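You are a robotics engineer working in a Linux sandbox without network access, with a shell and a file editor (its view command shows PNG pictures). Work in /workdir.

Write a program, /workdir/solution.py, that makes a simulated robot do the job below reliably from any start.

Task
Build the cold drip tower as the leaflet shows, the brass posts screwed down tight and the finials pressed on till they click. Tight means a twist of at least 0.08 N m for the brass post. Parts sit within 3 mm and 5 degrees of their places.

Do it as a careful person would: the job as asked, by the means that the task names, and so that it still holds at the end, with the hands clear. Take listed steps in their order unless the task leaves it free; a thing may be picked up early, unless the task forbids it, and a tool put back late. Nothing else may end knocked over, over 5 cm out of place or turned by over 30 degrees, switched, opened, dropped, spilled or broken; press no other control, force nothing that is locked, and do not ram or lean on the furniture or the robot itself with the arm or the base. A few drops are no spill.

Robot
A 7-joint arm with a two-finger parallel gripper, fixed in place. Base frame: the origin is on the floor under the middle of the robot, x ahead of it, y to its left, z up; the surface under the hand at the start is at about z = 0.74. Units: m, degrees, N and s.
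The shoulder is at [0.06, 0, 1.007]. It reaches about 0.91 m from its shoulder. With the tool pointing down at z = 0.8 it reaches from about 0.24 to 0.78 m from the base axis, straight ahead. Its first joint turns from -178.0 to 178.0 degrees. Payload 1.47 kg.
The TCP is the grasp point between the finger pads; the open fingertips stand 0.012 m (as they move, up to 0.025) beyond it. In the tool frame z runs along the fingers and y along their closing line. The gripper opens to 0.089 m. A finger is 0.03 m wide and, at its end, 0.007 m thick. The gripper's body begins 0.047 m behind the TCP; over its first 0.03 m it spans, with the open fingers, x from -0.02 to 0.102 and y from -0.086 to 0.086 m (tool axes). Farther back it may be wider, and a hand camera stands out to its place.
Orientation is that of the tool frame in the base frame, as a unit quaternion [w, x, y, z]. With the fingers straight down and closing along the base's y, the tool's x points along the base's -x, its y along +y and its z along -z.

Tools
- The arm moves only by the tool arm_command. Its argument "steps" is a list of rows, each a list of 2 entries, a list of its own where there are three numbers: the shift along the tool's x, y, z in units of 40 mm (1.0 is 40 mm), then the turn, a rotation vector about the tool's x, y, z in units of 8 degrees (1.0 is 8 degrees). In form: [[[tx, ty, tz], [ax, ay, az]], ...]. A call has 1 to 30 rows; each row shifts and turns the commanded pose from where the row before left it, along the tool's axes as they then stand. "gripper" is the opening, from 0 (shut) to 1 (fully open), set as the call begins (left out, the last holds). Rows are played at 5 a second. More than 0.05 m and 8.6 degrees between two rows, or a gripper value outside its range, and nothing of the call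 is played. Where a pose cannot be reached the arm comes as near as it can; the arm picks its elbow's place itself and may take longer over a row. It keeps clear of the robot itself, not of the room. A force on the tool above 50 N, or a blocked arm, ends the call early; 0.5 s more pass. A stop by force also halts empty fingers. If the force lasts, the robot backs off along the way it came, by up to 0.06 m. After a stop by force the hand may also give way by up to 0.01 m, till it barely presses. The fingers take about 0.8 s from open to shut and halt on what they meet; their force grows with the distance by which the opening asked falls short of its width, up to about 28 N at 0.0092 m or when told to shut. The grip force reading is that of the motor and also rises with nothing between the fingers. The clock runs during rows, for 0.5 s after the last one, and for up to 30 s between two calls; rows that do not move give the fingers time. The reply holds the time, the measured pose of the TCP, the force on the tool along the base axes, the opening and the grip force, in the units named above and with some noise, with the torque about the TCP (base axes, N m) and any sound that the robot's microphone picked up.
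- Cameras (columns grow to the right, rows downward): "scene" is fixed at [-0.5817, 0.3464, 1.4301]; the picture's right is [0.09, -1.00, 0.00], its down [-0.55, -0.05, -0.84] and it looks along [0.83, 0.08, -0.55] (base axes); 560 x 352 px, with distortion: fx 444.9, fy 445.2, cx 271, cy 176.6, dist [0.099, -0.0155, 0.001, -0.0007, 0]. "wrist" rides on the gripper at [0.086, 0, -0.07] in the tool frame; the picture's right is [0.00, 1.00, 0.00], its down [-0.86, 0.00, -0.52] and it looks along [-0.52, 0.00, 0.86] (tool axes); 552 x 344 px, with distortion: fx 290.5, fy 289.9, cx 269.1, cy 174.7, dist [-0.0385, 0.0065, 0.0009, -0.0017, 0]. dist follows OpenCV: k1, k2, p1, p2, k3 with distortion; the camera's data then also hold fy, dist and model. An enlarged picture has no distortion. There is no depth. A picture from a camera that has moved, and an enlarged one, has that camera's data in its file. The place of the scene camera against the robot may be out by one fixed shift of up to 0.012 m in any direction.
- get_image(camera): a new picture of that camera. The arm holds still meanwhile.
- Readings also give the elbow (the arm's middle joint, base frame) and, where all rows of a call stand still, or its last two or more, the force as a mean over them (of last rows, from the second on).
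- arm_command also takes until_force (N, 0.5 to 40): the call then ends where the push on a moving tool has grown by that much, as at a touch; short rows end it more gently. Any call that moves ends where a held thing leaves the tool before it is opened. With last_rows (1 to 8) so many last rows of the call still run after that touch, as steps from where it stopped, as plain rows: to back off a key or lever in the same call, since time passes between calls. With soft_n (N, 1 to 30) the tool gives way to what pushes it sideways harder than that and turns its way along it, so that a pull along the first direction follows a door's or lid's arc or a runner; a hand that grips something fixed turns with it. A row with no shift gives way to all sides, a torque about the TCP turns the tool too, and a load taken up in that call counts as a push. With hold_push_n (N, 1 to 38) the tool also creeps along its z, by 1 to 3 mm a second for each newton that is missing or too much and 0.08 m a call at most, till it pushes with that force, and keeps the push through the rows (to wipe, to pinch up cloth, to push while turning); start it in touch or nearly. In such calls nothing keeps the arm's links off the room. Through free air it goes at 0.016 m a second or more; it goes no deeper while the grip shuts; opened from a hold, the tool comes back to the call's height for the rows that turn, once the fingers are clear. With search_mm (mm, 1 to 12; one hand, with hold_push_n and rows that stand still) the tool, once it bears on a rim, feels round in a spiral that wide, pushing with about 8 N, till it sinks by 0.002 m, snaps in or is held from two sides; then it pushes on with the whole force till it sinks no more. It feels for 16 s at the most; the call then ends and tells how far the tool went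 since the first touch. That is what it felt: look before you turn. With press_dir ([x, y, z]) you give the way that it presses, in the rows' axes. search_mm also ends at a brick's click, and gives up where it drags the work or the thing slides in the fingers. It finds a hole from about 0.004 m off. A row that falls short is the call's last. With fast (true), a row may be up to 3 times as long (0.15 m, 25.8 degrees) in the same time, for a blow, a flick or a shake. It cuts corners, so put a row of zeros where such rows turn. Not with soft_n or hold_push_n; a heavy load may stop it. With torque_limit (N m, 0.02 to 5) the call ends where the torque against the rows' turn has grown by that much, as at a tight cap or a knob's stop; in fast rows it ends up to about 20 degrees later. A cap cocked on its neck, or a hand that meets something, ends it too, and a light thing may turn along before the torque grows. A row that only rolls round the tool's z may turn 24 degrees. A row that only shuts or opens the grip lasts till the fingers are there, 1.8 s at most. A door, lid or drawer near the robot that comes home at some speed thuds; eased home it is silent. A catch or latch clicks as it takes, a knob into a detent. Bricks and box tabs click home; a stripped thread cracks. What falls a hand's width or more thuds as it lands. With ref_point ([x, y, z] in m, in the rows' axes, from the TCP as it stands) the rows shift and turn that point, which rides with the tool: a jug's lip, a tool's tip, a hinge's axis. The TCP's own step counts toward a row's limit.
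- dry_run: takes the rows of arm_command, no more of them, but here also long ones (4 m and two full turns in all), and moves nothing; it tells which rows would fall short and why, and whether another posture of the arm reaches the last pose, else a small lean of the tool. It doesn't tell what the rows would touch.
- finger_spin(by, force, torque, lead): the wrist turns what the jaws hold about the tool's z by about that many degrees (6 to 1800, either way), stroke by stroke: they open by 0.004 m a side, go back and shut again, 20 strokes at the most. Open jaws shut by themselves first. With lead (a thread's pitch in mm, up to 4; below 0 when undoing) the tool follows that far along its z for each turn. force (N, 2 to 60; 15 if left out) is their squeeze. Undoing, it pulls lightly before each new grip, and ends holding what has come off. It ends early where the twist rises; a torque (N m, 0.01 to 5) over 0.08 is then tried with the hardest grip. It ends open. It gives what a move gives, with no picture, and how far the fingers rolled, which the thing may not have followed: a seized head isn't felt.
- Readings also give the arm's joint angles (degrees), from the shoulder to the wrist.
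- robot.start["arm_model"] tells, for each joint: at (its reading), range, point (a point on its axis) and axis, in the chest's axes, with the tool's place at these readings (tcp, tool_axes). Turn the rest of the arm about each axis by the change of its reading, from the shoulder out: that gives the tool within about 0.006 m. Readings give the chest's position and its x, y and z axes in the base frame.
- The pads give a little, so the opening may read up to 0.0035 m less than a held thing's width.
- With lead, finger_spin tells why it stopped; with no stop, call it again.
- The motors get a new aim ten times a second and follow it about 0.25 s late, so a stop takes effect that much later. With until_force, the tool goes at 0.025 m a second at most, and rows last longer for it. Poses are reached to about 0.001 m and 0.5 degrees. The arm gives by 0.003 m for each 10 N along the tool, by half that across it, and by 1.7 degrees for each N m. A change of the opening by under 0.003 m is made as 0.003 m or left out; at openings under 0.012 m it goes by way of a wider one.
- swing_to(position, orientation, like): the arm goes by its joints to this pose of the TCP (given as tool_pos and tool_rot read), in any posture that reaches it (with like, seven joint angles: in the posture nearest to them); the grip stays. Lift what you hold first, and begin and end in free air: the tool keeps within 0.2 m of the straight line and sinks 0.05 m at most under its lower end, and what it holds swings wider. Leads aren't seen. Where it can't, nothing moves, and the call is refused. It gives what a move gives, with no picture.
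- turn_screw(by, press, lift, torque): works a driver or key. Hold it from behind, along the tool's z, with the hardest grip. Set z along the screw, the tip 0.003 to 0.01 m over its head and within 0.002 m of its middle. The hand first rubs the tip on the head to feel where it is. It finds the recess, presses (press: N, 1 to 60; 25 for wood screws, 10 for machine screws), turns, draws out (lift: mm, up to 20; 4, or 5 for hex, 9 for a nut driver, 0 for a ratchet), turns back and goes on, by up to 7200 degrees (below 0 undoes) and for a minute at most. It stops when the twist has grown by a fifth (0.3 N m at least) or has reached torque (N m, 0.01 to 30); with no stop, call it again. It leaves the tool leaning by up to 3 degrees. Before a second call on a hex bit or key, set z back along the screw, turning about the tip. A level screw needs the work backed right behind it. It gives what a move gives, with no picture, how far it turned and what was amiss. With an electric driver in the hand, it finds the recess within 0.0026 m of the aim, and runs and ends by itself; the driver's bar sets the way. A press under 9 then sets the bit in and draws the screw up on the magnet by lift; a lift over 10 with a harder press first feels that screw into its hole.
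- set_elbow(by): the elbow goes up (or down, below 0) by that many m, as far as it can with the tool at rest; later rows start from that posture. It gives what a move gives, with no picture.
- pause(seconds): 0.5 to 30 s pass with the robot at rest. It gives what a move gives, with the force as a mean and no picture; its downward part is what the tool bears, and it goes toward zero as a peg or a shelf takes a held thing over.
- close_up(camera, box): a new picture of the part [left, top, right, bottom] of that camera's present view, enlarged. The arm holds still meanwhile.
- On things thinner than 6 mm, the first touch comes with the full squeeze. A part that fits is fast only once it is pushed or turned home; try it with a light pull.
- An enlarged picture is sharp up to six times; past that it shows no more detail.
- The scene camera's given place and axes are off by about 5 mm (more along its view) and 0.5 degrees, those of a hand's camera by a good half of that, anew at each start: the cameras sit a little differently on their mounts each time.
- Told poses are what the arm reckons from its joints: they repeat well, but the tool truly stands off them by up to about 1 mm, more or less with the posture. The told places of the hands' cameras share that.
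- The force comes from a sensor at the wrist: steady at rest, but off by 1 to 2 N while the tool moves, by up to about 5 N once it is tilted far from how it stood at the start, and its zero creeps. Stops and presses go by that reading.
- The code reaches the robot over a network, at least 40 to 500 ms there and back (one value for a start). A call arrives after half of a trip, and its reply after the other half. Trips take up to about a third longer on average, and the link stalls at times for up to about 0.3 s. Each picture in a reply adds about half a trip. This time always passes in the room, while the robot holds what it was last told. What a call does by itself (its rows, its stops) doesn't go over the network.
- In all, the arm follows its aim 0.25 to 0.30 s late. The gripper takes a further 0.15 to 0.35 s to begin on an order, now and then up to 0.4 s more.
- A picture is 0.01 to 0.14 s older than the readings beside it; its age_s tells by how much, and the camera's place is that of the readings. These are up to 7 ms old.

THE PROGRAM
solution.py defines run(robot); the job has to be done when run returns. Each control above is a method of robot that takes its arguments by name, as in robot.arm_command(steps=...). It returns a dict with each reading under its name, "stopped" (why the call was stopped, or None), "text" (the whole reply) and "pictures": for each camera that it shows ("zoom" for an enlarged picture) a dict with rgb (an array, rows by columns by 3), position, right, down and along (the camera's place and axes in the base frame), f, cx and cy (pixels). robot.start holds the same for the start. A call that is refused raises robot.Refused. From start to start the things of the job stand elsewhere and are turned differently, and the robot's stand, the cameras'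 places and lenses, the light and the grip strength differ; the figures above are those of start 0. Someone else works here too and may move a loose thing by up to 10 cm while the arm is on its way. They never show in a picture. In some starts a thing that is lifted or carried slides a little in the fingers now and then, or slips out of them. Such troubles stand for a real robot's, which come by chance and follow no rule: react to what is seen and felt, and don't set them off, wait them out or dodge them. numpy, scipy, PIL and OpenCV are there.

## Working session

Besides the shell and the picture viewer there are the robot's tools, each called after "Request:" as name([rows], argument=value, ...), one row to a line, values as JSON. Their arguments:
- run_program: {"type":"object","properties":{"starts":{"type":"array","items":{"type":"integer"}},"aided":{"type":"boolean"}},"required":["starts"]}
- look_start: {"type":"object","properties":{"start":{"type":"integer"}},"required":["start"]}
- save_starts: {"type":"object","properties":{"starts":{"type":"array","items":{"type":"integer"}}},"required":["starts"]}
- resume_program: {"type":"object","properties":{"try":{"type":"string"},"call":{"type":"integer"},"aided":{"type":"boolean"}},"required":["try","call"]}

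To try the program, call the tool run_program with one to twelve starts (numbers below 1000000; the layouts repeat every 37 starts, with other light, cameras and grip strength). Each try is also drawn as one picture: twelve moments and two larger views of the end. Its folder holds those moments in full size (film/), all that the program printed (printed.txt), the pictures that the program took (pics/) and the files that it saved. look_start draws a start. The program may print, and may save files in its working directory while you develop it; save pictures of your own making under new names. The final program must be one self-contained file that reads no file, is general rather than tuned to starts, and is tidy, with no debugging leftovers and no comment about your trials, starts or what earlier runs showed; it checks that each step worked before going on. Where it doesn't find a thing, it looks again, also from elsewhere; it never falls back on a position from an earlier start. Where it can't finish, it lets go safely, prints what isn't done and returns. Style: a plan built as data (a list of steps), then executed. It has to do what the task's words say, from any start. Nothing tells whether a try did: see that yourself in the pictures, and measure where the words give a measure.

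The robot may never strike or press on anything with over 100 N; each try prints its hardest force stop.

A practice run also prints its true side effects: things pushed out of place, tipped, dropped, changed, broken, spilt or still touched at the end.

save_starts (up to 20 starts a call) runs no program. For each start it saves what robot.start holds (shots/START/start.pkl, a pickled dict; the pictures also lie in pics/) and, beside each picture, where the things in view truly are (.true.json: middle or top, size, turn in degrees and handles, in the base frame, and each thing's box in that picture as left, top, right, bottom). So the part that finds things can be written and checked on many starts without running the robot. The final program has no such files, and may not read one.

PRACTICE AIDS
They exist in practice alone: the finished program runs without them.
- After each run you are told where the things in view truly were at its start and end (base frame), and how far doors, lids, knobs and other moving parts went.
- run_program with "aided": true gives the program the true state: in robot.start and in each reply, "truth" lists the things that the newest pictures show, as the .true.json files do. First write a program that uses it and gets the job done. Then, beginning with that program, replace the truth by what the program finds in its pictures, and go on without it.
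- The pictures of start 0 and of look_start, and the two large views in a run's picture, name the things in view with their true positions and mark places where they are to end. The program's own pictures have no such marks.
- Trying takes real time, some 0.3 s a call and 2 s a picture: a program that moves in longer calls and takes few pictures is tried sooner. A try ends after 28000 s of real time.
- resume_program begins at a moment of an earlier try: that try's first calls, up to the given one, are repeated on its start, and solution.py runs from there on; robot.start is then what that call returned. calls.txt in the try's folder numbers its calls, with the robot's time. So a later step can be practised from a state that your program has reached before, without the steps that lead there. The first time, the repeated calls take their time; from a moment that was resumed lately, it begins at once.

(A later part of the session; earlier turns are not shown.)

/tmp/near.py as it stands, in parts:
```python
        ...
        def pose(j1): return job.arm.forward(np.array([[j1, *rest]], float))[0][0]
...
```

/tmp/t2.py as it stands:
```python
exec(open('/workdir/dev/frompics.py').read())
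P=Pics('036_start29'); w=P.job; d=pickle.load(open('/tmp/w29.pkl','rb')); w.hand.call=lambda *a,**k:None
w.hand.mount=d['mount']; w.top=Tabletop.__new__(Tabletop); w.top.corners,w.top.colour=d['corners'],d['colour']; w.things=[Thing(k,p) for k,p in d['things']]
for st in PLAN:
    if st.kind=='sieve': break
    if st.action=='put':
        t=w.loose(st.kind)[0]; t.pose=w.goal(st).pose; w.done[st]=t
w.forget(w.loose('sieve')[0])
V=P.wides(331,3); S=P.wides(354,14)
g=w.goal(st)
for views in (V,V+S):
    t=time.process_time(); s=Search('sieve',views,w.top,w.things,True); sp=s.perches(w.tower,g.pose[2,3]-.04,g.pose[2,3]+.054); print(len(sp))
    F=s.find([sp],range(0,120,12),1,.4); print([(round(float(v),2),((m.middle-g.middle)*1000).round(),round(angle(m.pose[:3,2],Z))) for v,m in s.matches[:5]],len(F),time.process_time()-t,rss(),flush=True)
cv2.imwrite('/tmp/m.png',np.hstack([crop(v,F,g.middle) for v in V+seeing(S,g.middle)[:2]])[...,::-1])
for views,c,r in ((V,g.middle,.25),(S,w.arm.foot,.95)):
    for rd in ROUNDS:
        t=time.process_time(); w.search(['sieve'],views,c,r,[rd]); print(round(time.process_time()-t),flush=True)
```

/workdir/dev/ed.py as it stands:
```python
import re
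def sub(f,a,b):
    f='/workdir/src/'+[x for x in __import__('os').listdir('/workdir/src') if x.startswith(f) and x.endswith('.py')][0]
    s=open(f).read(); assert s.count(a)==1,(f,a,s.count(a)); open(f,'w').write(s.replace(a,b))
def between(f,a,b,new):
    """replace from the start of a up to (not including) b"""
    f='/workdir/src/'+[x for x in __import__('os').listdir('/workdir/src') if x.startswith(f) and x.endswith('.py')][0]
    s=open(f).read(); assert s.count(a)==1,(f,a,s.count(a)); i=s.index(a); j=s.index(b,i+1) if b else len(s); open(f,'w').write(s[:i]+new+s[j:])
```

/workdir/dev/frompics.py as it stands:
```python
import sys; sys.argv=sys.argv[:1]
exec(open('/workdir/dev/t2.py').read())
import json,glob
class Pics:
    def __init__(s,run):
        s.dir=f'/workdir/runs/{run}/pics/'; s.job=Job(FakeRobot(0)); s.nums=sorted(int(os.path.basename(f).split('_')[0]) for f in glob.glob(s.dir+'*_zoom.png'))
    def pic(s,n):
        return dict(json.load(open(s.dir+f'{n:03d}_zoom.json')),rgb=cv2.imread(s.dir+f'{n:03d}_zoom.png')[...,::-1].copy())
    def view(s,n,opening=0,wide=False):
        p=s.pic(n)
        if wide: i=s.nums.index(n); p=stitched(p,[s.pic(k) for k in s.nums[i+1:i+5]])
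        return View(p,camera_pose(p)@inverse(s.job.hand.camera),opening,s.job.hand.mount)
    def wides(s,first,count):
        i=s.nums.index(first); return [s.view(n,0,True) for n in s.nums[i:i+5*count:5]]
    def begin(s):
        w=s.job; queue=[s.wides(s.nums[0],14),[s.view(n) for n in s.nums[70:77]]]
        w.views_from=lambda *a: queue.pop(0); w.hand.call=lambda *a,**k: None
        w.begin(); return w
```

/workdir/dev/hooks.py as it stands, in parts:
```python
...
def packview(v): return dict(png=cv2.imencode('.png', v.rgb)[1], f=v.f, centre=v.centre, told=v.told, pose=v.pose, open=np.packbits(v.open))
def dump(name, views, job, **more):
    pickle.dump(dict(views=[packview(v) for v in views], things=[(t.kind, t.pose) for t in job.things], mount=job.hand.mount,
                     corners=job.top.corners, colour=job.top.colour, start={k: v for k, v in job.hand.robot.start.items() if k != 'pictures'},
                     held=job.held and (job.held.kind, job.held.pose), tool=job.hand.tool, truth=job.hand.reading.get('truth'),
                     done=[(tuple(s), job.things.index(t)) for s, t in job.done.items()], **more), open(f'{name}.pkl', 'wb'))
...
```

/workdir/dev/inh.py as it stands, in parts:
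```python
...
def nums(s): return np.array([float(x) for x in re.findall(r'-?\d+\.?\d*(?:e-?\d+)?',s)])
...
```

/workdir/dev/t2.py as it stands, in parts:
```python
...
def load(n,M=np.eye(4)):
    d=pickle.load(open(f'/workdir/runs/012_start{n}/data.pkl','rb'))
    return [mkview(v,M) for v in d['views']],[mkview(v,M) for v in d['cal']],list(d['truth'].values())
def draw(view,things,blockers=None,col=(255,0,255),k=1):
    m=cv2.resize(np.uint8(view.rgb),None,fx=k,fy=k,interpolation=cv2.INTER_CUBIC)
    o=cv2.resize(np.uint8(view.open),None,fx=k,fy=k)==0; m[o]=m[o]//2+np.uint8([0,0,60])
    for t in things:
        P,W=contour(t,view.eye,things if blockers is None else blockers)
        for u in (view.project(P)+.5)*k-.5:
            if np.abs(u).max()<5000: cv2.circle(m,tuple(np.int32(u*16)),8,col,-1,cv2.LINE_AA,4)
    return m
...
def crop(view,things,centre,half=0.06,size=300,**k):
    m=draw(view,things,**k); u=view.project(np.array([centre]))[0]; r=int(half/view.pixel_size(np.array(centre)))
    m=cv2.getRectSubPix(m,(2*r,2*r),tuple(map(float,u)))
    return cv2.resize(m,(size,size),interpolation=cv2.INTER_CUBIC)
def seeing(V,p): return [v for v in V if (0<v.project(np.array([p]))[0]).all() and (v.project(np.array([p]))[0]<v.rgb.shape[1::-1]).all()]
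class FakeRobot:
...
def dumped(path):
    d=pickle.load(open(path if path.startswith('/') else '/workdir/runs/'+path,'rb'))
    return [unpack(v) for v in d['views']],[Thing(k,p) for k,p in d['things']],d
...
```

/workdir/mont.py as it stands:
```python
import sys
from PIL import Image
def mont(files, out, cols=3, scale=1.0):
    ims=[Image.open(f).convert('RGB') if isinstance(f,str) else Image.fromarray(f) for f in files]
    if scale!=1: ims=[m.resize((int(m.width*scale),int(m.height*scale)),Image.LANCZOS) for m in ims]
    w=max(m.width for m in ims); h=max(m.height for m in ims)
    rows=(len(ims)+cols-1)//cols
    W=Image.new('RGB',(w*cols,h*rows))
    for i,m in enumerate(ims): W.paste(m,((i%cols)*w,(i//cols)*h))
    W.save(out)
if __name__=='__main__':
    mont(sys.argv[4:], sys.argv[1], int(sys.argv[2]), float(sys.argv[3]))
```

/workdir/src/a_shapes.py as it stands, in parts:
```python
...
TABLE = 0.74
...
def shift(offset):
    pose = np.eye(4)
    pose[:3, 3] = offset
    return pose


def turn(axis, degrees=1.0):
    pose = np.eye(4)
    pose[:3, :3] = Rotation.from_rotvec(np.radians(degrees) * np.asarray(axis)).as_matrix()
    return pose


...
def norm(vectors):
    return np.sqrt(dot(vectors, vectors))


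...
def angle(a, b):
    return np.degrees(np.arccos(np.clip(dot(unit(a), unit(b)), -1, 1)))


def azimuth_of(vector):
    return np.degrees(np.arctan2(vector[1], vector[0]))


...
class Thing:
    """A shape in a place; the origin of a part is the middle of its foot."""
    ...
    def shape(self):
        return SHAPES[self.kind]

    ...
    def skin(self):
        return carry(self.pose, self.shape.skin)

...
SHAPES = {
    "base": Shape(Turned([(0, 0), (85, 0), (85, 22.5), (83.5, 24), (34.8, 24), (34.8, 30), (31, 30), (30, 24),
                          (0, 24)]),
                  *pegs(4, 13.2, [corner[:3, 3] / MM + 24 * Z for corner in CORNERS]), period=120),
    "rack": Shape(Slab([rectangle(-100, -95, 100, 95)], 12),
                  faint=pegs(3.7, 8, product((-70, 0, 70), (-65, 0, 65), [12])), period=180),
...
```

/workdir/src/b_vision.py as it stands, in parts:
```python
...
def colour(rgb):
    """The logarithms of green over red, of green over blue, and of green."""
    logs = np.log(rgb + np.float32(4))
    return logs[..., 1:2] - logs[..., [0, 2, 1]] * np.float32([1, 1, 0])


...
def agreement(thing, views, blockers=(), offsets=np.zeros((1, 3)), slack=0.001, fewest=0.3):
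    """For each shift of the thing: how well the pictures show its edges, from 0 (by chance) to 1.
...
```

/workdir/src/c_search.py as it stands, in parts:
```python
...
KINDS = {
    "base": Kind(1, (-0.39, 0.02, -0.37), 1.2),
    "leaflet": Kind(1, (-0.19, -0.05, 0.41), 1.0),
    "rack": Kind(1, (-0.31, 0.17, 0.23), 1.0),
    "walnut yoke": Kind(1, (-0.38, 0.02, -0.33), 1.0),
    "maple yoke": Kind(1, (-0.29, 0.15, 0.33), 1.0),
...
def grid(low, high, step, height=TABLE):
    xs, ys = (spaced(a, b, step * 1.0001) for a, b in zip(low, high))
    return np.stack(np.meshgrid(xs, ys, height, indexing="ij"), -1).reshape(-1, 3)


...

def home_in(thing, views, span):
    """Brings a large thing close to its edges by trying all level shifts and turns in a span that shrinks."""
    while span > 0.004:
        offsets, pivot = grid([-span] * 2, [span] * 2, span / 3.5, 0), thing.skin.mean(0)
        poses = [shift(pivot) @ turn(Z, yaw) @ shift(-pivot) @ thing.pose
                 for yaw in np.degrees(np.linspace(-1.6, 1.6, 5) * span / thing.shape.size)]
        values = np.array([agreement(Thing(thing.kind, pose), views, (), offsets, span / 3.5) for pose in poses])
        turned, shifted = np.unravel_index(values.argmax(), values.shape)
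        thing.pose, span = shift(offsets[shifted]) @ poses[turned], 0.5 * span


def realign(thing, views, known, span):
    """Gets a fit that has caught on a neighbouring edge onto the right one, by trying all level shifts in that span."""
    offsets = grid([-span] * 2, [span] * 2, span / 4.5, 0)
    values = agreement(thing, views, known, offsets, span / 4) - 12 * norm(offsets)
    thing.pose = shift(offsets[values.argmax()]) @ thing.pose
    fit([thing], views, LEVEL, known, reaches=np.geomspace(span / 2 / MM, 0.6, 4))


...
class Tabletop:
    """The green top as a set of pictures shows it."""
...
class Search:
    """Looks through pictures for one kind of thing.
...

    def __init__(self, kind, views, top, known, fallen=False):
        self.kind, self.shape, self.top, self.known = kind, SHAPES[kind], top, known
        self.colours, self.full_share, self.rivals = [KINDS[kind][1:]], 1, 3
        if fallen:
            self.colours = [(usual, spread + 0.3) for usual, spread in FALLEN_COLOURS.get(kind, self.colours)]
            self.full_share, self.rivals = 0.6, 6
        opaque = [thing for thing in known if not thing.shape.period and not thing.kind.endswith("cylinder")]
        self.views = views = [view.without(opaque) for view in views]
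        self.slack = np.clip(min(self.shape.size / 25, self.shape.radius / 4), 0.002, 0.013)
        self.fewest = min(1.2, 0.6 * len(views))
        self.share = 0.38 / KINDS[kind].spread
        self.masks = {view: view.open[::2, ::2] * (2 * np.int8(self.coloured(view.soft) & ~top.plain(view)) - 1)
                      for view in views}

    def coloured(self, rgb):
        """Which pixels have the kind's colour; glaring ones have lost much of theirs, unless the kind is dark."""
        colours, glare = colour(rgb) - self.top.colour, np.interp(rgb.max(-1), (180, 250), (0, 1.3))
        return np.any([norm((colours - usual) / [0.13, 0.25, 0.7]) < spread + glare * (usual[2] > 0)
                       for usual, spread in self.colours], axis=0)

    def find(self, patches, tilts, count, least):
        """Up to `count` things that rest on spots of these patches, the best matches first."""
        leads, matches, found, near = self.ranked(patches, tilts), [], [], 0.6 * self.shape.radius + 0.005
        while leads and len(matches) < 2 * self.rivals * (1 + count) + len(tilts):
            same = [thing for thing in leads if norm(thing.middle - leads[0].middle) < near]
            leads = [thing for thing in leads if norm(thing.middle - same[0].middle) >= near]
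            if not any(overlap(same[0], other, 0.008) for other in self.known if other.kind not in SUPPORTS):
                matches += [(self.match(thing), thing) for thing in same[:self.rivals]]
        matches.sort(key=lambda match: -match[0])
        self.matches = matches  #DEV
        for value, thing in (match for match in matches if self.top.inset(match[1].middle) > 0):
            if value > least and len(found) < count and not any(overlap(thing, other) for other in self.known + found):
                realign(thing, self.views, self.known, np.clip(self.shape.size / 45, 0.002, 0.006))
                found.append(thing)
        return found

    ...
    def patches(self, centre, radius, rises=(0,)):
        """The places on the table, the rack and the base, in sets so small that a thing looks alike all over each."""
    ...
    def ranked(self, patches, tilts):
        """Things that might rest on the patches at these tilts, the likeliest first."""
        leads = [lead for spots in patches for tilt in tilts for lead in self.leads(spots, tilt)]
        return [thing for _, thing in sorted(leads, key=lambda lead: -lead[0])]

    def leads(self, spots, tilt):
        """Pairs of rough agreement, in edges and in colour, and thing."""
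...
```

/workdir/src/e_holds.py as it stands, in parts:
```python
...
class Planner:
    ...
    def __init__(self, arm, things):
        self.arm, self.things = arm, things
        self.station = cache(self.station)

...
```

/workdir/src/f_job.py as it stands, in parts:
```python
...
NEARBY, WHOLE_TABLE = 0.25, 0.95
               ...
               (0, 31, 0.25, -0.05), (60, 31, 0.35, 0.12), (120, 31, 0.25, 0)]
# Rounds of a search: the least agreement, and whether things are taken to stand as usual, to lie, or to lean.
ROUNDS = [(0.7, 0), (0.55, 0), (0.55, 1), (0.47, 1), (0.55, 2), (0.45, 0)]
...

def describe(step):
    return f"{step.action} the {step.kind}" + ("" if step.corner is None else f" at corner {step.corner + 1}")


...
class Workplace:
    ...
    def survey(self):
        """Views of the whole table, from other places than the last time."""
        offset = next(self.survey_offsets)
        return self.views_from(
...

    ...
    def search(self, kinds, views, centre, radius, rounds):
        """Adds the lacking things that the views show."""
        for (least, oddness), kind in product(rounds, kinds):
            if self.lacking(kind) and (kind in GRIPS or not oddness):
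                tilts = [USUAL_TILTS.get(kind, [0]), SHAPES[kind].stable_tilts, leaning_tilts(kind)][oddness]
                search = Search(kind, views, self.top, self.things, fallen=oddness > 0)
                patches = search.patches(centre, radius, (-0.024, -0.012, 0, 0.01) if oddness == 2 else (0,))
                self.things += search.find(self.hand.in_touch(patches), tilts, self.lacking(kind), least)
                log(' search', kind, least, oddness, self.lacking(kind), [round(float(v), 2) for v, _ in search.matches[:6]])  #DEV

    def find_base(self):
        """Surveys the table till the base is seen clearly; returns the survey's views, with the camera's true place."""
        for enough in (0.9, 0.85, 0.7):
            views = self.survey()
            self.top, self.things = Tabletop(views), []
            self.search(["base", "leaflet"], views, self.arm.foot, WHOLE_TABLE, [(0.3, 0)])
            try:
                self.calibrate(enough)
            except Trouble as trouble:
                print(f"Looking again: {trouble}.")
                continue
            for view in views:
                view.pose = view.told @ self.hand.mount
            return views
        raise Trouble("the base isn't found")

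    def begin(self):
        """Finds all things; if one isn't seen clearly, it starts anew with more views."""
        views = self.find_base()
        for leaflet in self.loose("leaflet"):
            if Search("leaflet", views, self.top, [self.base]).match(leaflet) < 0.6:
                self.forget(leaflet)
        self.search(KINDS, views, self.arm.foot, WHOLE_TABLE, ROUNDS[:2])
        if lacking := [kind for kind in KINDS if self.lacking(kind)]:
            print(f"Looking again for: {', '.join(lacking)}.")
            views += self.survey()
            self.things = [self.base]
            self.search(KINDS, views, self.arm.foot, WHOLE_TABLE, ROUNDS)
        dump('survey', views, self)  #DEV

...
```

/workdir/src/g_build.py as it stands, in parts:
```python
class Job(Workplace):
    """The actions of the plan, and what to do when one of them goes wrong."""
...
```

View /workdir/runs/048_start128/film.png

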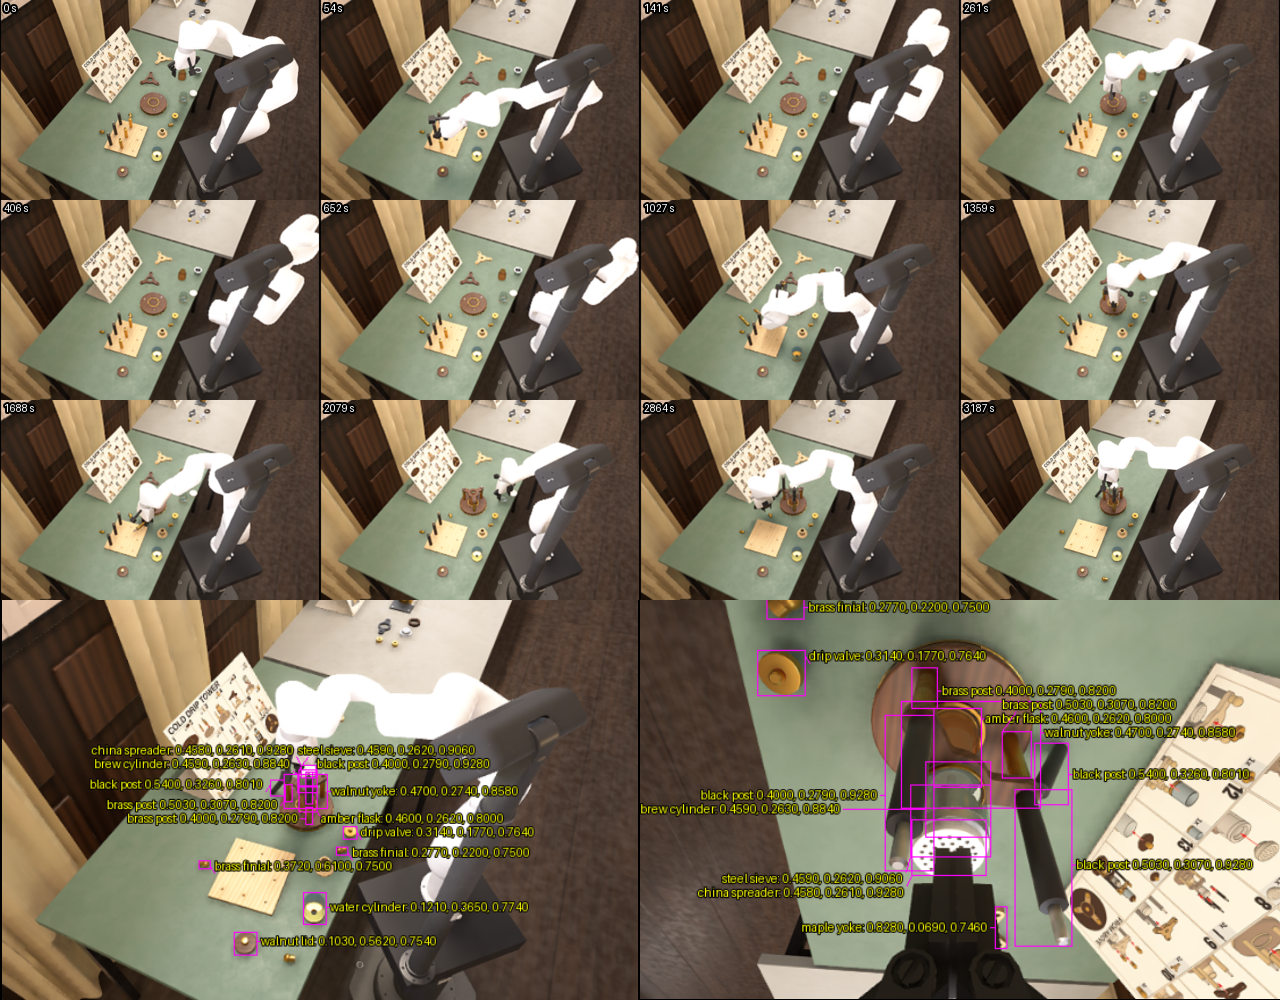

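```bash
cd /workdir && cat > /tmp/r128.py <<'E'
exec(open('/workdir/dev/frompics.py').read())
P=Pics('048_start128'); w=P.job
print(P.nums[68:80], P.nums[145:150])
queue=[P.wides(P.nums[0],14),[P.view(n) for n in P.nums[70:77]],P.wides(P.nums[77],14)]
V1,V2=queue[0][:],queue[2]
def vf(*a):
    q=queue.pop(0)
    for v in q: v.pose=v.told@w.hand.mount
    return q
w.views_from=vf; w.hand.call=lambda *a,**k: None
w.begin()
for t in w.things: print(t.kind,t.pose[:3,3],round(azimuth_of(t.pose[:3,0])),round(angle(t.pose[:3,2],Z)))
print(w.top.corners,w.top.colour)
exec(open('/workdir/dev/hooks.py').read().split('def packview')[1].join(['def packview','']).split('def dump')[0])
pickle.dump(dict(views=[packview(v) for v in V1+V2],things=[(t.kind,t.pose) for t in w.things],corners=w.top.corners,colour=w.top.colour),open('/tmp/s128.pkl','wb'))
c=[0.235,0.49,0.75]
mont([crop(v,w.things,c,0.2,450) for v in seeing(V1,c)][:8],'/tmp/m.png',4)
E
time python3 /tmp/r128.py
```

```text
Still running in the background as job /tmp/bash_jobs.1000/b2bea4528f9d (pid 10936).
```

View /tmp/m.png

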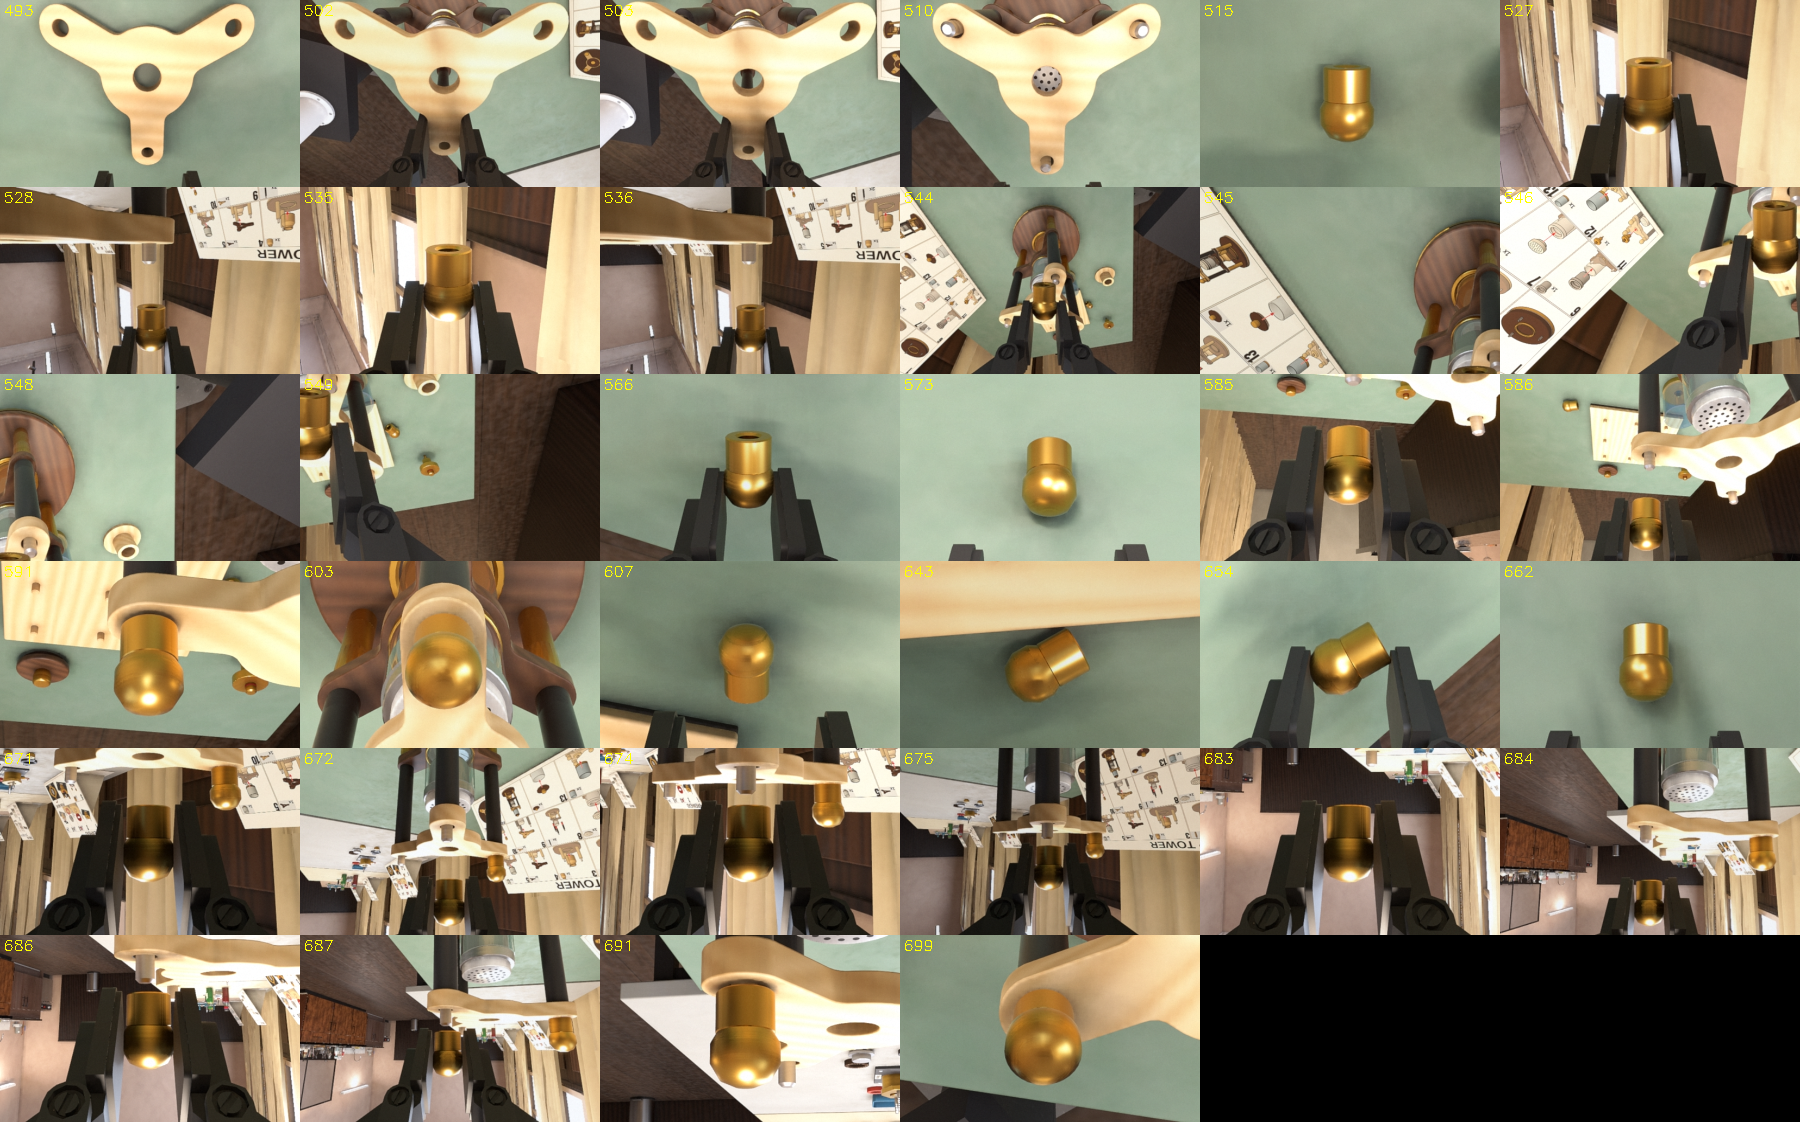

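```bash
cat /tmp/bash_jobs.1000/b2bea4528f9d/stdout | cut -c1-150; ps aux --sort=-%cpu | head -5 | cut -c1-150; free -m; grep -E "search (rack|brass post|black post)" /workdir/runs/044_start34/log.txt | head -12
```

```text
USER       PID %CPU %MEM    VSZ   RSS TTY      STAT START   TIME COMMAND
root         1  0.4  0.3  65864 13552 ?        S<Ll 05:30   4:52 /process_api --firecracker-init --addr 0.0.0.0:2024 --max-ws-buffer-size 32768 --bloc
root     10246  0.3  0.0      0     0 ?        I    19:52   0:25 [kdamond.0]
               total        used        free      shared  buff/cache   available
Mem:            3984         770        3103          13         390        3214
Swap:              0           0           0
 search rack 0.7 0 1 [0.5, 0.5, 0.5, 0.32, 0.32, 0.31]
 search black post 0.7 0 3 [0.65, 0.57, 0.56, 0.49, 0.47, 0.36]
 search brass post 0.7 0 3 [0.62, 0.55, 0.54, 0.54, 0.43, 0.31]
 search rack 0.55 0 1 [0.52, 0.51, 0.5, 0.32, 0.32, 0.31]
 search black post 0.55 0 0 [0.65, 0.57, 0.56, 0.49, 0.47, 0.36]
 search brass post 0.55 0 2 [0.62, 0.56, 0.55, 0.54, 0.43, 0.31]
 search rack 0.7 0 0 [0.87, 0.87, 0.87, 0.25, 0.24, 0.18]
 search black post 0.7 0 0 [0.9, 0.85, 0.84, 0.83, 0.45, 0.36]
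 search brass post 0.7 0 0 [0.87, 0.85, 0.85, 0.7, 0.39, 0.29]
```

```bash
kill -INT 10939; sleep 2; cat /tmp/bash_jobs.1000/b2bea4528f9d/stdout | cut -c1-150 | grep -E "rack|post|calib|base|\[.*\] \["; tail -22 /tmp/bash_jobs.1000/b2bea4528f9d/stderr | grep -E "File|real"
```

```text
[132, 133, 140, 145, 149, 152, 156, 160, 164, 175, 176, 177] [286, 287, 304, 315, 316]
 search base 0.3 0 0 [0.85, 0.85, 0.85, 0.08, 0.08, 0.07]
calibrated 7 0.952 [-0.0729 -3.1415 -0.3263] [-0.119   0.073  -0.2363]
 search rack 0.7 0 1 [0.46, 0.18, 0.16, 0.14]
 search black post 0.7 0 3 [0.66, 0.61, 0.48, 0.44, 0.41, 0.41]
 search brass post 0.7 0 3 [0.6, 0.6, 0.55, 0.55, 0.32, 0.31]
 search rack 0.55 0 1 [0.46, 0.18, 0.16, 0.14]
 search black post 0.55 0 1 [0.66, 0.61, 0.48, 0.44, 0.41, 0.41]
 search brass post 0.55 0 0 [0.61, 0.6, 0.55, 0.55, 0.32, 0.31]
Looking again for: rack, black post.
 search rack 0.7 0 1 [0.31, 0.18, 0.16, 0.15, 0.14, 0.14]
 search black post 0.7 0 3 [0.59, 0.59, 0.51, 0.47, 0.41, 0.4]
 search brass post 0.7 0 3 [0.58, 0.58, 0.57, 0.54, 0.3, 0.27]
 search rack 0.55 0 1 [0.31, 0.18, 0.16, 0.15, 0.14, 0.14]
 search black post 0.55 0 1 [0.59, 0.59, 0.52, 0.47, 0.41, 0.4]
 search brass post 0.55 0 1 [0.58, 0.58, 0.58, 0.54, 0.3, 0.27]
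 search black post 0.55 1 1 [0.53, 0.51, 0.49, 0.49, 0.49, 0.48]
 search brass post 0.55 1 1 [0.55, 0.45, 0.45, 0.4, 0.38, 0.35]
 search black post 0.47 1 1 [0.53, 0.51, 0.49, 0.49, 0.49, 0.48]
 search brass post 0.47 1 0 [0.55, 0.45, 0.45, 0.4, 0.38, 0.35]
  File "/tmp/r128.py", line 11, in <module>
  File "f_job", line 266, in begin
  File "f_job", line 236, in search
  File "c_search", line 199, in find
  File "c_search", line 261, in ranked
  File "c_search", line 276, in leads
  File "b_vision", line 167, in agreement
  File "b_vision", line 149, in contour
  File "b_vision", line 149, in <genexpr>
  File "a_shapes", line 56, in dot
real	14m59.918s
```

```bash
cd /workdir && cat > /tmp/r128.py <<'E'
exec(open('/workdir/dev/frompics.py').read())
P=Pics('048_start128'); w=P.job
queue=[P.wides(P.nums[0],14),[P.view(n) for n in P.nums[70:77]]]
w.views_from=lambda *a: queue.pop(0); w.hand.call=lambda *a,**k: None
V=w.find_base()
exec(open('/workdir/dev/hooks.py').read().split('def packview')[1].join(['def packview','']).split('def dump')[0])
os.makedirs('/workdir/runs/900_start128',exist_ok=True)
pickle.dump(dict(views=[packview(v) for v in V],things=[(t.kind,t.pose) for t in w.things],corners=w.top.corners,colour=w.top.colour),open('/workdir/runs/900_start128/survey.pkl','wb'))
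E
time python3 /tmp/r128.py; mkdir -p /workdir/extra; mv /workdir/runs/900_start128 /workdir/extra/
cat > /tmp/rk.py <<'E'
exec(open('/workdir/dev/t2.py').read())
ims=[]
for p,c in (('/workdir/extra/900_start128/survey.pkl',[0.29,0.488,0.75]),('/workdir/runs/044_start34/survey.pkl',[0.278,0.506,0.75])):
    V,K,d=dumped(p); V=V[:14]; K=[t for t in K if t.kind in('base','leaflet')]
    top=Tabletop.__new__(Tabletop); top.corners,top.colour=d['corners'],d['colour']; print(top.colour,top.corners.tolist())
    s=Search('rack',V,top,K); leads=s.ranked(s.patches(np.array([0.06,0,TABLE]),0.95),[0])
    print([(t.pose[:2,3].round(3).tolist(),round(azimuth_of(t.pose[:3,0]))) for t in leads[:10]])
    s.find(s.patches(np.array([0.06,0,TABLE]),0.95),[0],1,0.7)
    print([(round(v,2),t.pose[:2,3].round(3).tolist(),round(azimuth_of(t.pose[:3,0]))) for v,t in s.matches[:5]])
    for v in seeing(s.views,c)[:3]:
        ims.append(cv2.resize(draw(v,[s.matches[0][1]]),(552,344)))
    for v in seeing(s.views,c)[:3]:
        ims.append(cv2.cvtColor(np.uint8(s.masks[v]*100+100),cv2.COLOR_GRAY2RGB))
mont(ims,'/tmp/m.png',3)
E
python3 /tmp/rk.py
```

```text
 search base 0.3 0 0 [0.85, 0.85, 0.85, 0.08, 0.08, 0.07]
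 search leaflet 0.3 0 0 [0.74, 0.73, 0.71, 0.27, 0.25, 0.21]
calibrated 7 0.952 [-0.0729 -3.1415 -0.3263] [-0.119   0.073  -0.2363]
[0.0087 0.1864 5.3706] [[-0.1450001299381256, 0.5449998378753662], [0.7400000691413879, -0.34000006318092346], [1.2949999570846558, 0.21500003337860107], [0.4099997878074646, 1.0999999046325684]]
[([0.473, 0.249], 4), ([0.473, 0.298], 32), ([0.489, 0.265], 166), ([0.44, 0.265], 148), ([0.424, 0.265], 140), ([0.489, 0.265], 122), ([0.456, 0.298], 40), ([0.489, 0.265], 176), ([0.489, 0.265], 130), ([0.473, 0.282], 23)]
[(np.float64(0.46), [0.335, 0.544], 140), (np.float64(0.2), [0.476, 0.251], 179), (np.float64(0.18), [0.478, 0.254], -4), (np.float64(0.14), [0.461, 0.283], 33)]
[0.0948 0.1241 5.3799] [[-0.14215174317359924, 0.5624198913574219], [0.7430495023727417, -0.3366127908229828], [1.2485355138778687, 0.161096453666687], [0.3633342981338501, 1.060129165649414]]
[([0.276, 0.511], 50), ([0.276, 0.511], 40), ([0.273, 0.511], 50), ([0.273, 0.511], 130), ([0.276, 0.511], 130), ([0.273, 0.511], 140), ([0.276, 0.511], 140), ([0.273, 0.511], 40), ([0.276, 0.511], 122), ([0.273, 0.511], 122)]
[(np.float64(0.5), [0.277, 0.512], 45), (np.float64(0.5), [0.277, 0.512], 45), (np.float64(0.5), [0.277, 0.512], 45), (np.float64(0.34), [0.73, 0.593], 47), (np.float64(0.33), [0.73, 0.593], 47)]
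real	1m1.315s
user	0m58.739s
sys	0m1.175s
```

View /tmp/m.png

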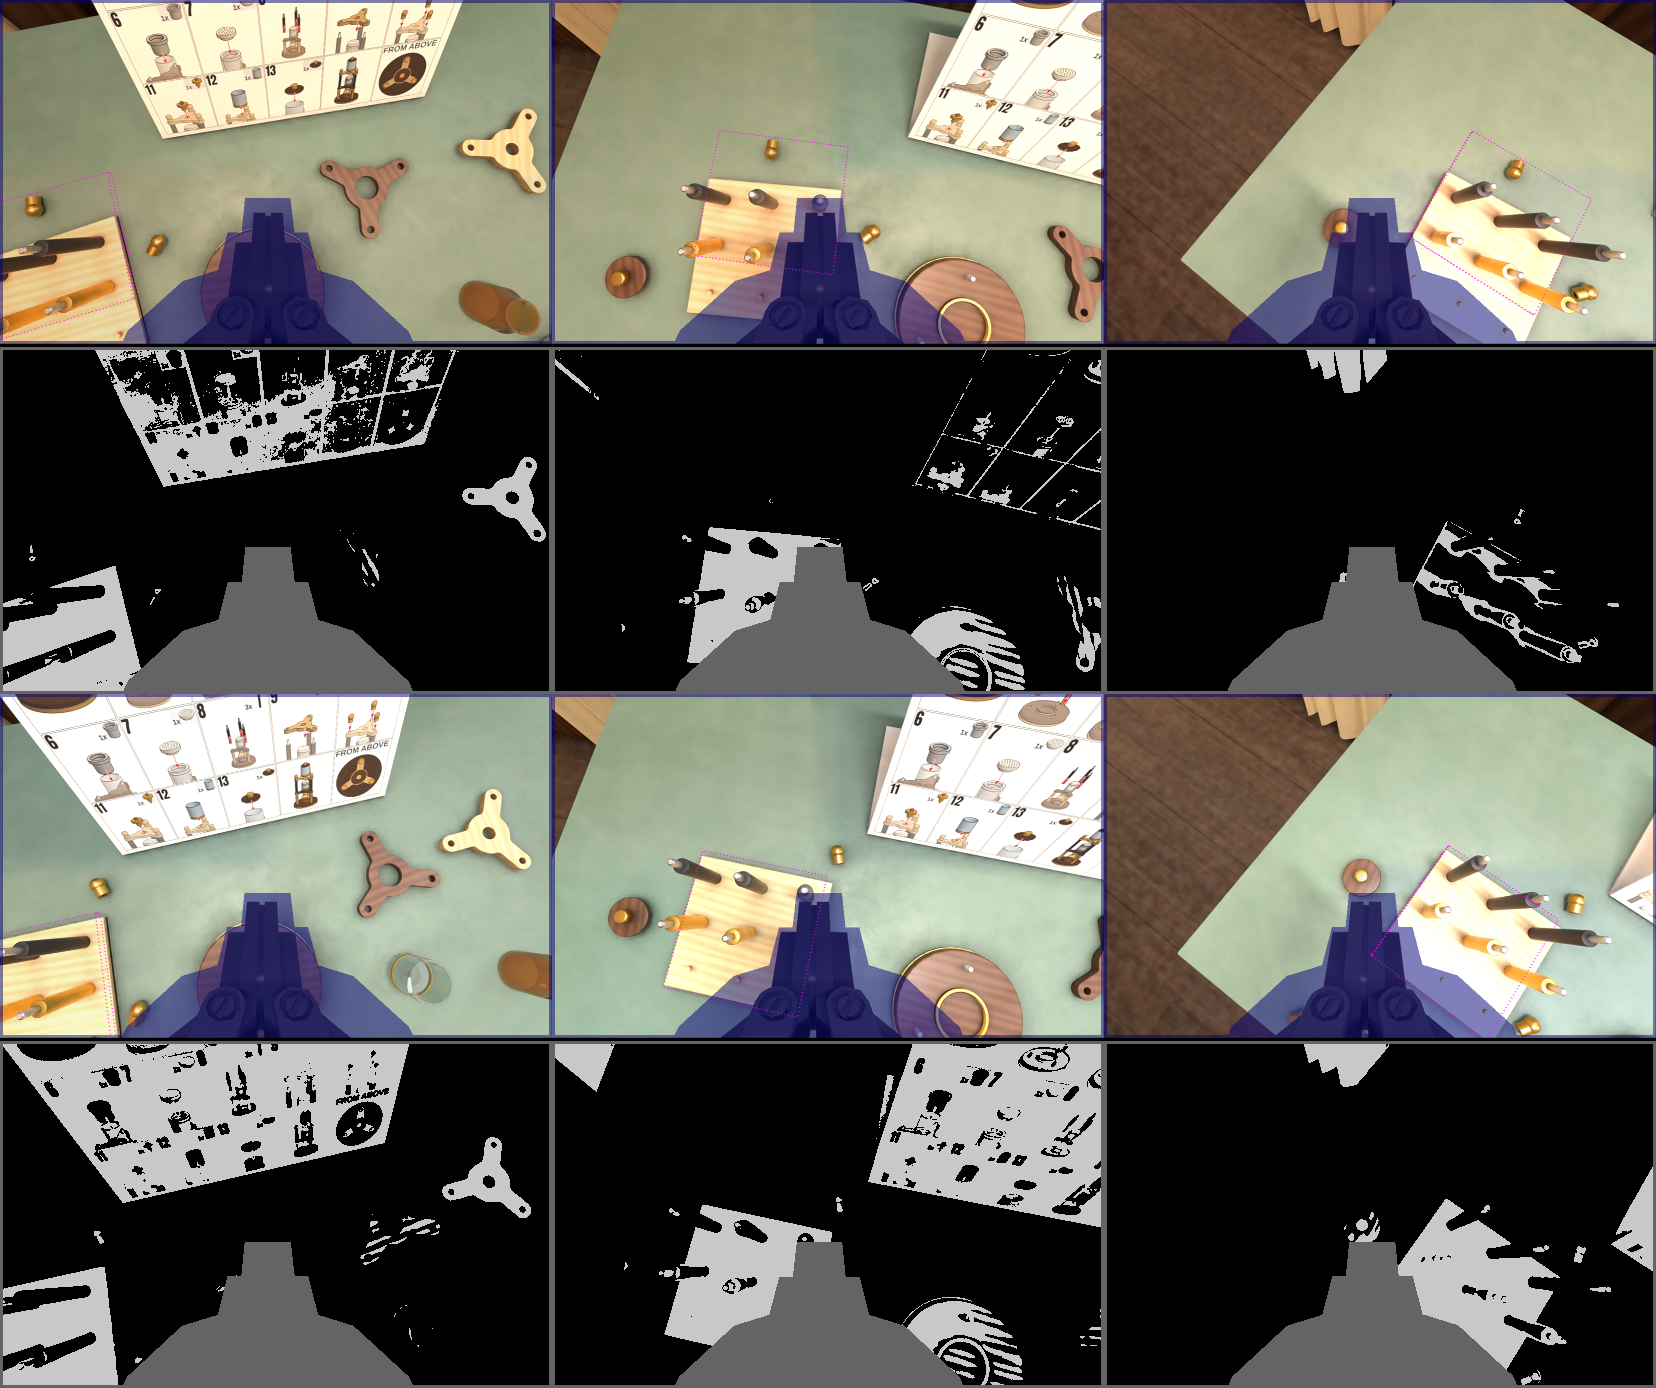

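```bash
cd /workdir && cat > /tmp/e.py <<'E'
exec(open('/workdir/dev/ed.py').read())
between('c','def home_in(','def realign','''def home_in(thing, views, span):
    """Brings a large thing close to its edges by trying all level shifts and turns in a span that shrinks."""
    quarters = (0, 90) if thing.kind == "rack" else (0,)  # it is nearly square
    while span > 0.004:
        offsets, pivot = grid([-span] * 2, [span] * 2, span / 3.5, 0), thing.skin.mean(0)
        poses = [shift(pivot) @ turn(Z, quarter + yaw) @ shift(-pivot) @ thing.pose for quarter in quarters
                 for yaw in np.degrees(np.linspace(-1.6, 1.6, 5) * span / thing.shape.size)]
        values = np.array([agreement(Thing(thing.kind, pose), views, (), offsets, span / 3.5) for pose in poses])
        turned, shifted = np.unravel_index(values.argmax(), values.shape)
        thing.pose, span = shift(offsets[shifted]) @ poses[turned], 0.5 * span


''')
sub('c','''    def __init__(self, kind, views, top, known, fallen=False):
        self.kind, self.shape, self.top, self.known = kind, SHAPES[kind], top, known
''','''    def __init__(self, kind, views, top, known, fallen=False, leeway=0):
        self.kind, self.shape, self.top, self.known, self.leeway = kind, SHAPES[kind], top, known, leeway
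''')
between('c','''        colours, glare = colour(rgb)''','''    def find(''','''        colours = colour(rgb) - self.top.colour
        glare = np.interp(rgb.max(-1), (180, 250), (0, 1.3)) + np.interp(rgb.min(-1), (200, 240), (0, 1))
        return np.any([norm((colours - usual) / [0.13, 0.25, 0.7]) < spread + self.leeway + glare * (usual[2] > 0)
                       for usual, spread in self.colours], axis=0)

''')
between('f','''# Rounds of a search''','''

def describe''','''# Rounds of a search: the least agreement; whether things are taken to stand as usual, to lie, or to lean;
# the leeway in their colour.
ROUNDS = [(0.7, 0, 0), (0.7, 0, 1.5), (0.55, 0, 0), (0.55, 1, 0), (0.47, 1, 0), (0.55, 2, 0), (0.45, 0, 0)]
STRICT_ROUNDS = [(0.7, 0, 0), (0.7, 1, 0)]
''')
sub('f','for (least, oddness), kind in','for (least, oddness, leeway), kind in')
sub('f','self.things, fallen=oddness > 0)','self.things, oddness > 0, leeway)')
sub('f',"log(' search', kind, least, oddness,","log(' search', kind, least, oddness, leeway,")
sub('f','''        for enough in (0.9, 0.85, 0.7):''','''        for enough, leeway in ((0.9, 0), (0.85, 1), (0.7, 0.5)):''')
sub('f','[(0.3, 0)]','[(0.3, 0, leeway)]')
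sub('f','ROUNDS[:2]','ROUNDS[:3]')
E
python3 /tmp/e.py; python3 /tmp/rk.py; ls dev; python3 - <<'E'
import pickle,glob,numpy as np
C=[]
for p in sorted(glob.glob('/workdir/runs/*/survey.pkl')):
    d=pickle.load(open(p,'rb'))
    if 'colour' in d: C.append((d['colour'],p.split('/')[-2]))
A=np.array([c for c,_ in C]); print(len(A),A.mean(0),A.std(0),A.min(0),A.max(0))
for i in range(3):
    o=np.argsort(A[:,i]); print([(C[k][1],round(float(A[k,i]),2)) for k in [*o[:4],*o[-4:]]])
E
```

```text
[0.0087 0.1864 5.3706] [[-0.1450001299381256, 0.5449998378753662], [0.7400000691413879, -0.34000006318092346], [1.2949999570846558, 0.21500003337860107], [0.4099997878074646, 1.0999999046325684]]
[([0.293, 0.495], 140), ([0.293, 0.495], 50), ([0.293, 0.495], 148), ([0.293, 0.495], 58), ([0.273, 0.495], 148), ([0.293, 0.495], 130), ([0.804, 0.547], 40), ([0.804, 0.547], 130), ([0.273, 0.495], 50), ([0.82, 0.511], 32)]
[(np.float64(0.83), [0.289, 0.488], 142), (np.float64(0.83), [0.289, 0.488], 142), (np.float64(0.83), [0.289, 0.488], 142), (np.float64(0.27), [0.73, 0.63], 62), (np.float64(0.26), [0.884, 0.299], 123)]
[0.0948 0.1241 5.3799] [[-0.14215174317359924, 0.5624198913574219], [0.7430495023727417, -0.3366127908229828], [1.2485355138778687, 0.161096453666687], [0.3633342981338501, 1.060129165649414]]
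[([0.273, 0.511], 50), ([0.273, 0.511], 130), ([0.276, 0.511], 130), ([0.273, 0.511], 140), ([0.276, 0.511], 40), ([0.276, 0.511], 50), ([0.276, 0.511], 140), ([0.273, 0.511], 40), ([0.276, 0.511], 122), ([0.722, 0.596], 130)]
[(np.float64(0.88), [0.278, 0.507], 135), (np.float64(0.88), [0.278, 0.507], 135), (np.float64(0.88), [0.278, 0.507], 135), (np.float64(0.34), [0.73, 0.593], -133), (np.float64(0.34), [0.73, 0.593], -133)]
bias.py
bigtest.py
cal.py
caltest.py
drop.py
e1.py
e2.py
e3.py
e4.py
e5.py
e6.py
e7.py
e8.py
ed.py
fall_test.py
frompics.py
full.py
handset.py
handtest.py
hooks.py
inh.py
lg.sh
lib0.py
lib1.py
meas.py
mix.py
mv.py
none.py
ov.py
plan_test.py
prof.py
push_test.py
reach.py
refit.py
res.sh
roll.py
route_test.py
searchtest.py
show.py
st.py
state.py
sum.sh
surveys.pkl
t1.py
t2.py
top.py
topple.py
wall_test.py
116 [0.09732825 0.15870433 5.0443163 ] [0.03378814 0.02931431 0.16008025] [0.01823759 0.08866596 4.744932  ] [0.22738981 0.21230316 5.4026775 ]
[('037_start86', 0.02), ('026_start37', 0.04), ('038_start94', 0.04), ('013_start3', 0.05), ('018_start16', 0.17), ('017_start16', 0.17), ('020_start16', 0.17), ('033_start60', 0.23)]
[('026_start81', 0.09), ('039_start98', 0.1), ('038_start93', 0.11), ('024_start40', 0.11), ('016_start8', 0.21), ('016_start10', 0.21), ('013_start8', 0.21), ('038_start92', 0.21)]
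[('026_start80', 4.74), ('026_start76', 4.79), ('044_start106', 4.8), ('033_start58', 4.8), ('026_start77', 5.34), ('017_start15', 5.38), ('044_start34', 5.38), ('040_start105', 5.4)]
```

```bash
cd /workdir && cat > dev/cast.py <<'E'
exec(open('/workdir/dev/t2.py').read())
import glob
L=[]
def log(*a): L.append(a)
paths=sorted(glob.glob('/workdir/runs/02[6-9]*/survey.pkl')+glob.glob('/workdir/runs/03*/survey.pkl')+glob.glob('/workdir/runs/04*/survey.pkl'))
targets=[(a,b,c) for c in (5.45,5.2,4.6) for a in (-0.02,0.25) for b in (0.06,0.26)]
rng=np.random.default_rng(int(sys.argv[1]))
for tg in targets[:int(sys.argv[2])]:
    p=paths[rng.integers(len(paths))]
    V,K,d=dumped(p); V=V[:14]; c=Tabletop(V).colour; e=np.array(tg)-c
    gain=np.exp([e[2]-e[0],e[2],e[2]-e[1]])
    for v in V: v.rgb=np.uint8((v.rgb*gain+0.5).clip(0,255)); v.__dict__.pop('soft',None); v.fields={}
    w=Job(FakeRobot(0)); w.hand.call=lambda *a,**k:None; w.top=Tabletop(V); L.clear(); t0=time.time()
    w.search(['base','leaflet'],V,w.arm.foot,WHOLE_TABLE,[(0.3,0,0)])
    w.search(KINDS,V,w.arm.foot,WHOLE_TABLE,ROUNDS[:3])
    bad=[(t.kind,round(float(m),3)) for t in K if (m:=min([norm(t.middle-o.middle) for o in w.things if o.kind==t.kind],default=9))>0.004]
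    late=[(a[1],a[2],a[4],a[6][:4]) for a in L if a[0]==' search' and (a[2]==0.55 or a[4])]
    print(p.split('/')[-2],tg,round(time.time()-t0),'top',np.sort(norm(np.diff(w.top.corners,axis=0))[:2]).round(2),'BAD',bad,'late',late,flush=True)
E
(python3 dev/cast.py 1 12 > /tmp/c1.txt 2>&1 & python3 dev/cast.py 2 12 > /tmp/c2.txt 2>&1; wait); cat /tmp/c1.txt /tmp/c2.txt
```

```text
Still running in the background as job /tmp/bash_jobs.1000/4969734ef8d3 (pid 11146).
```

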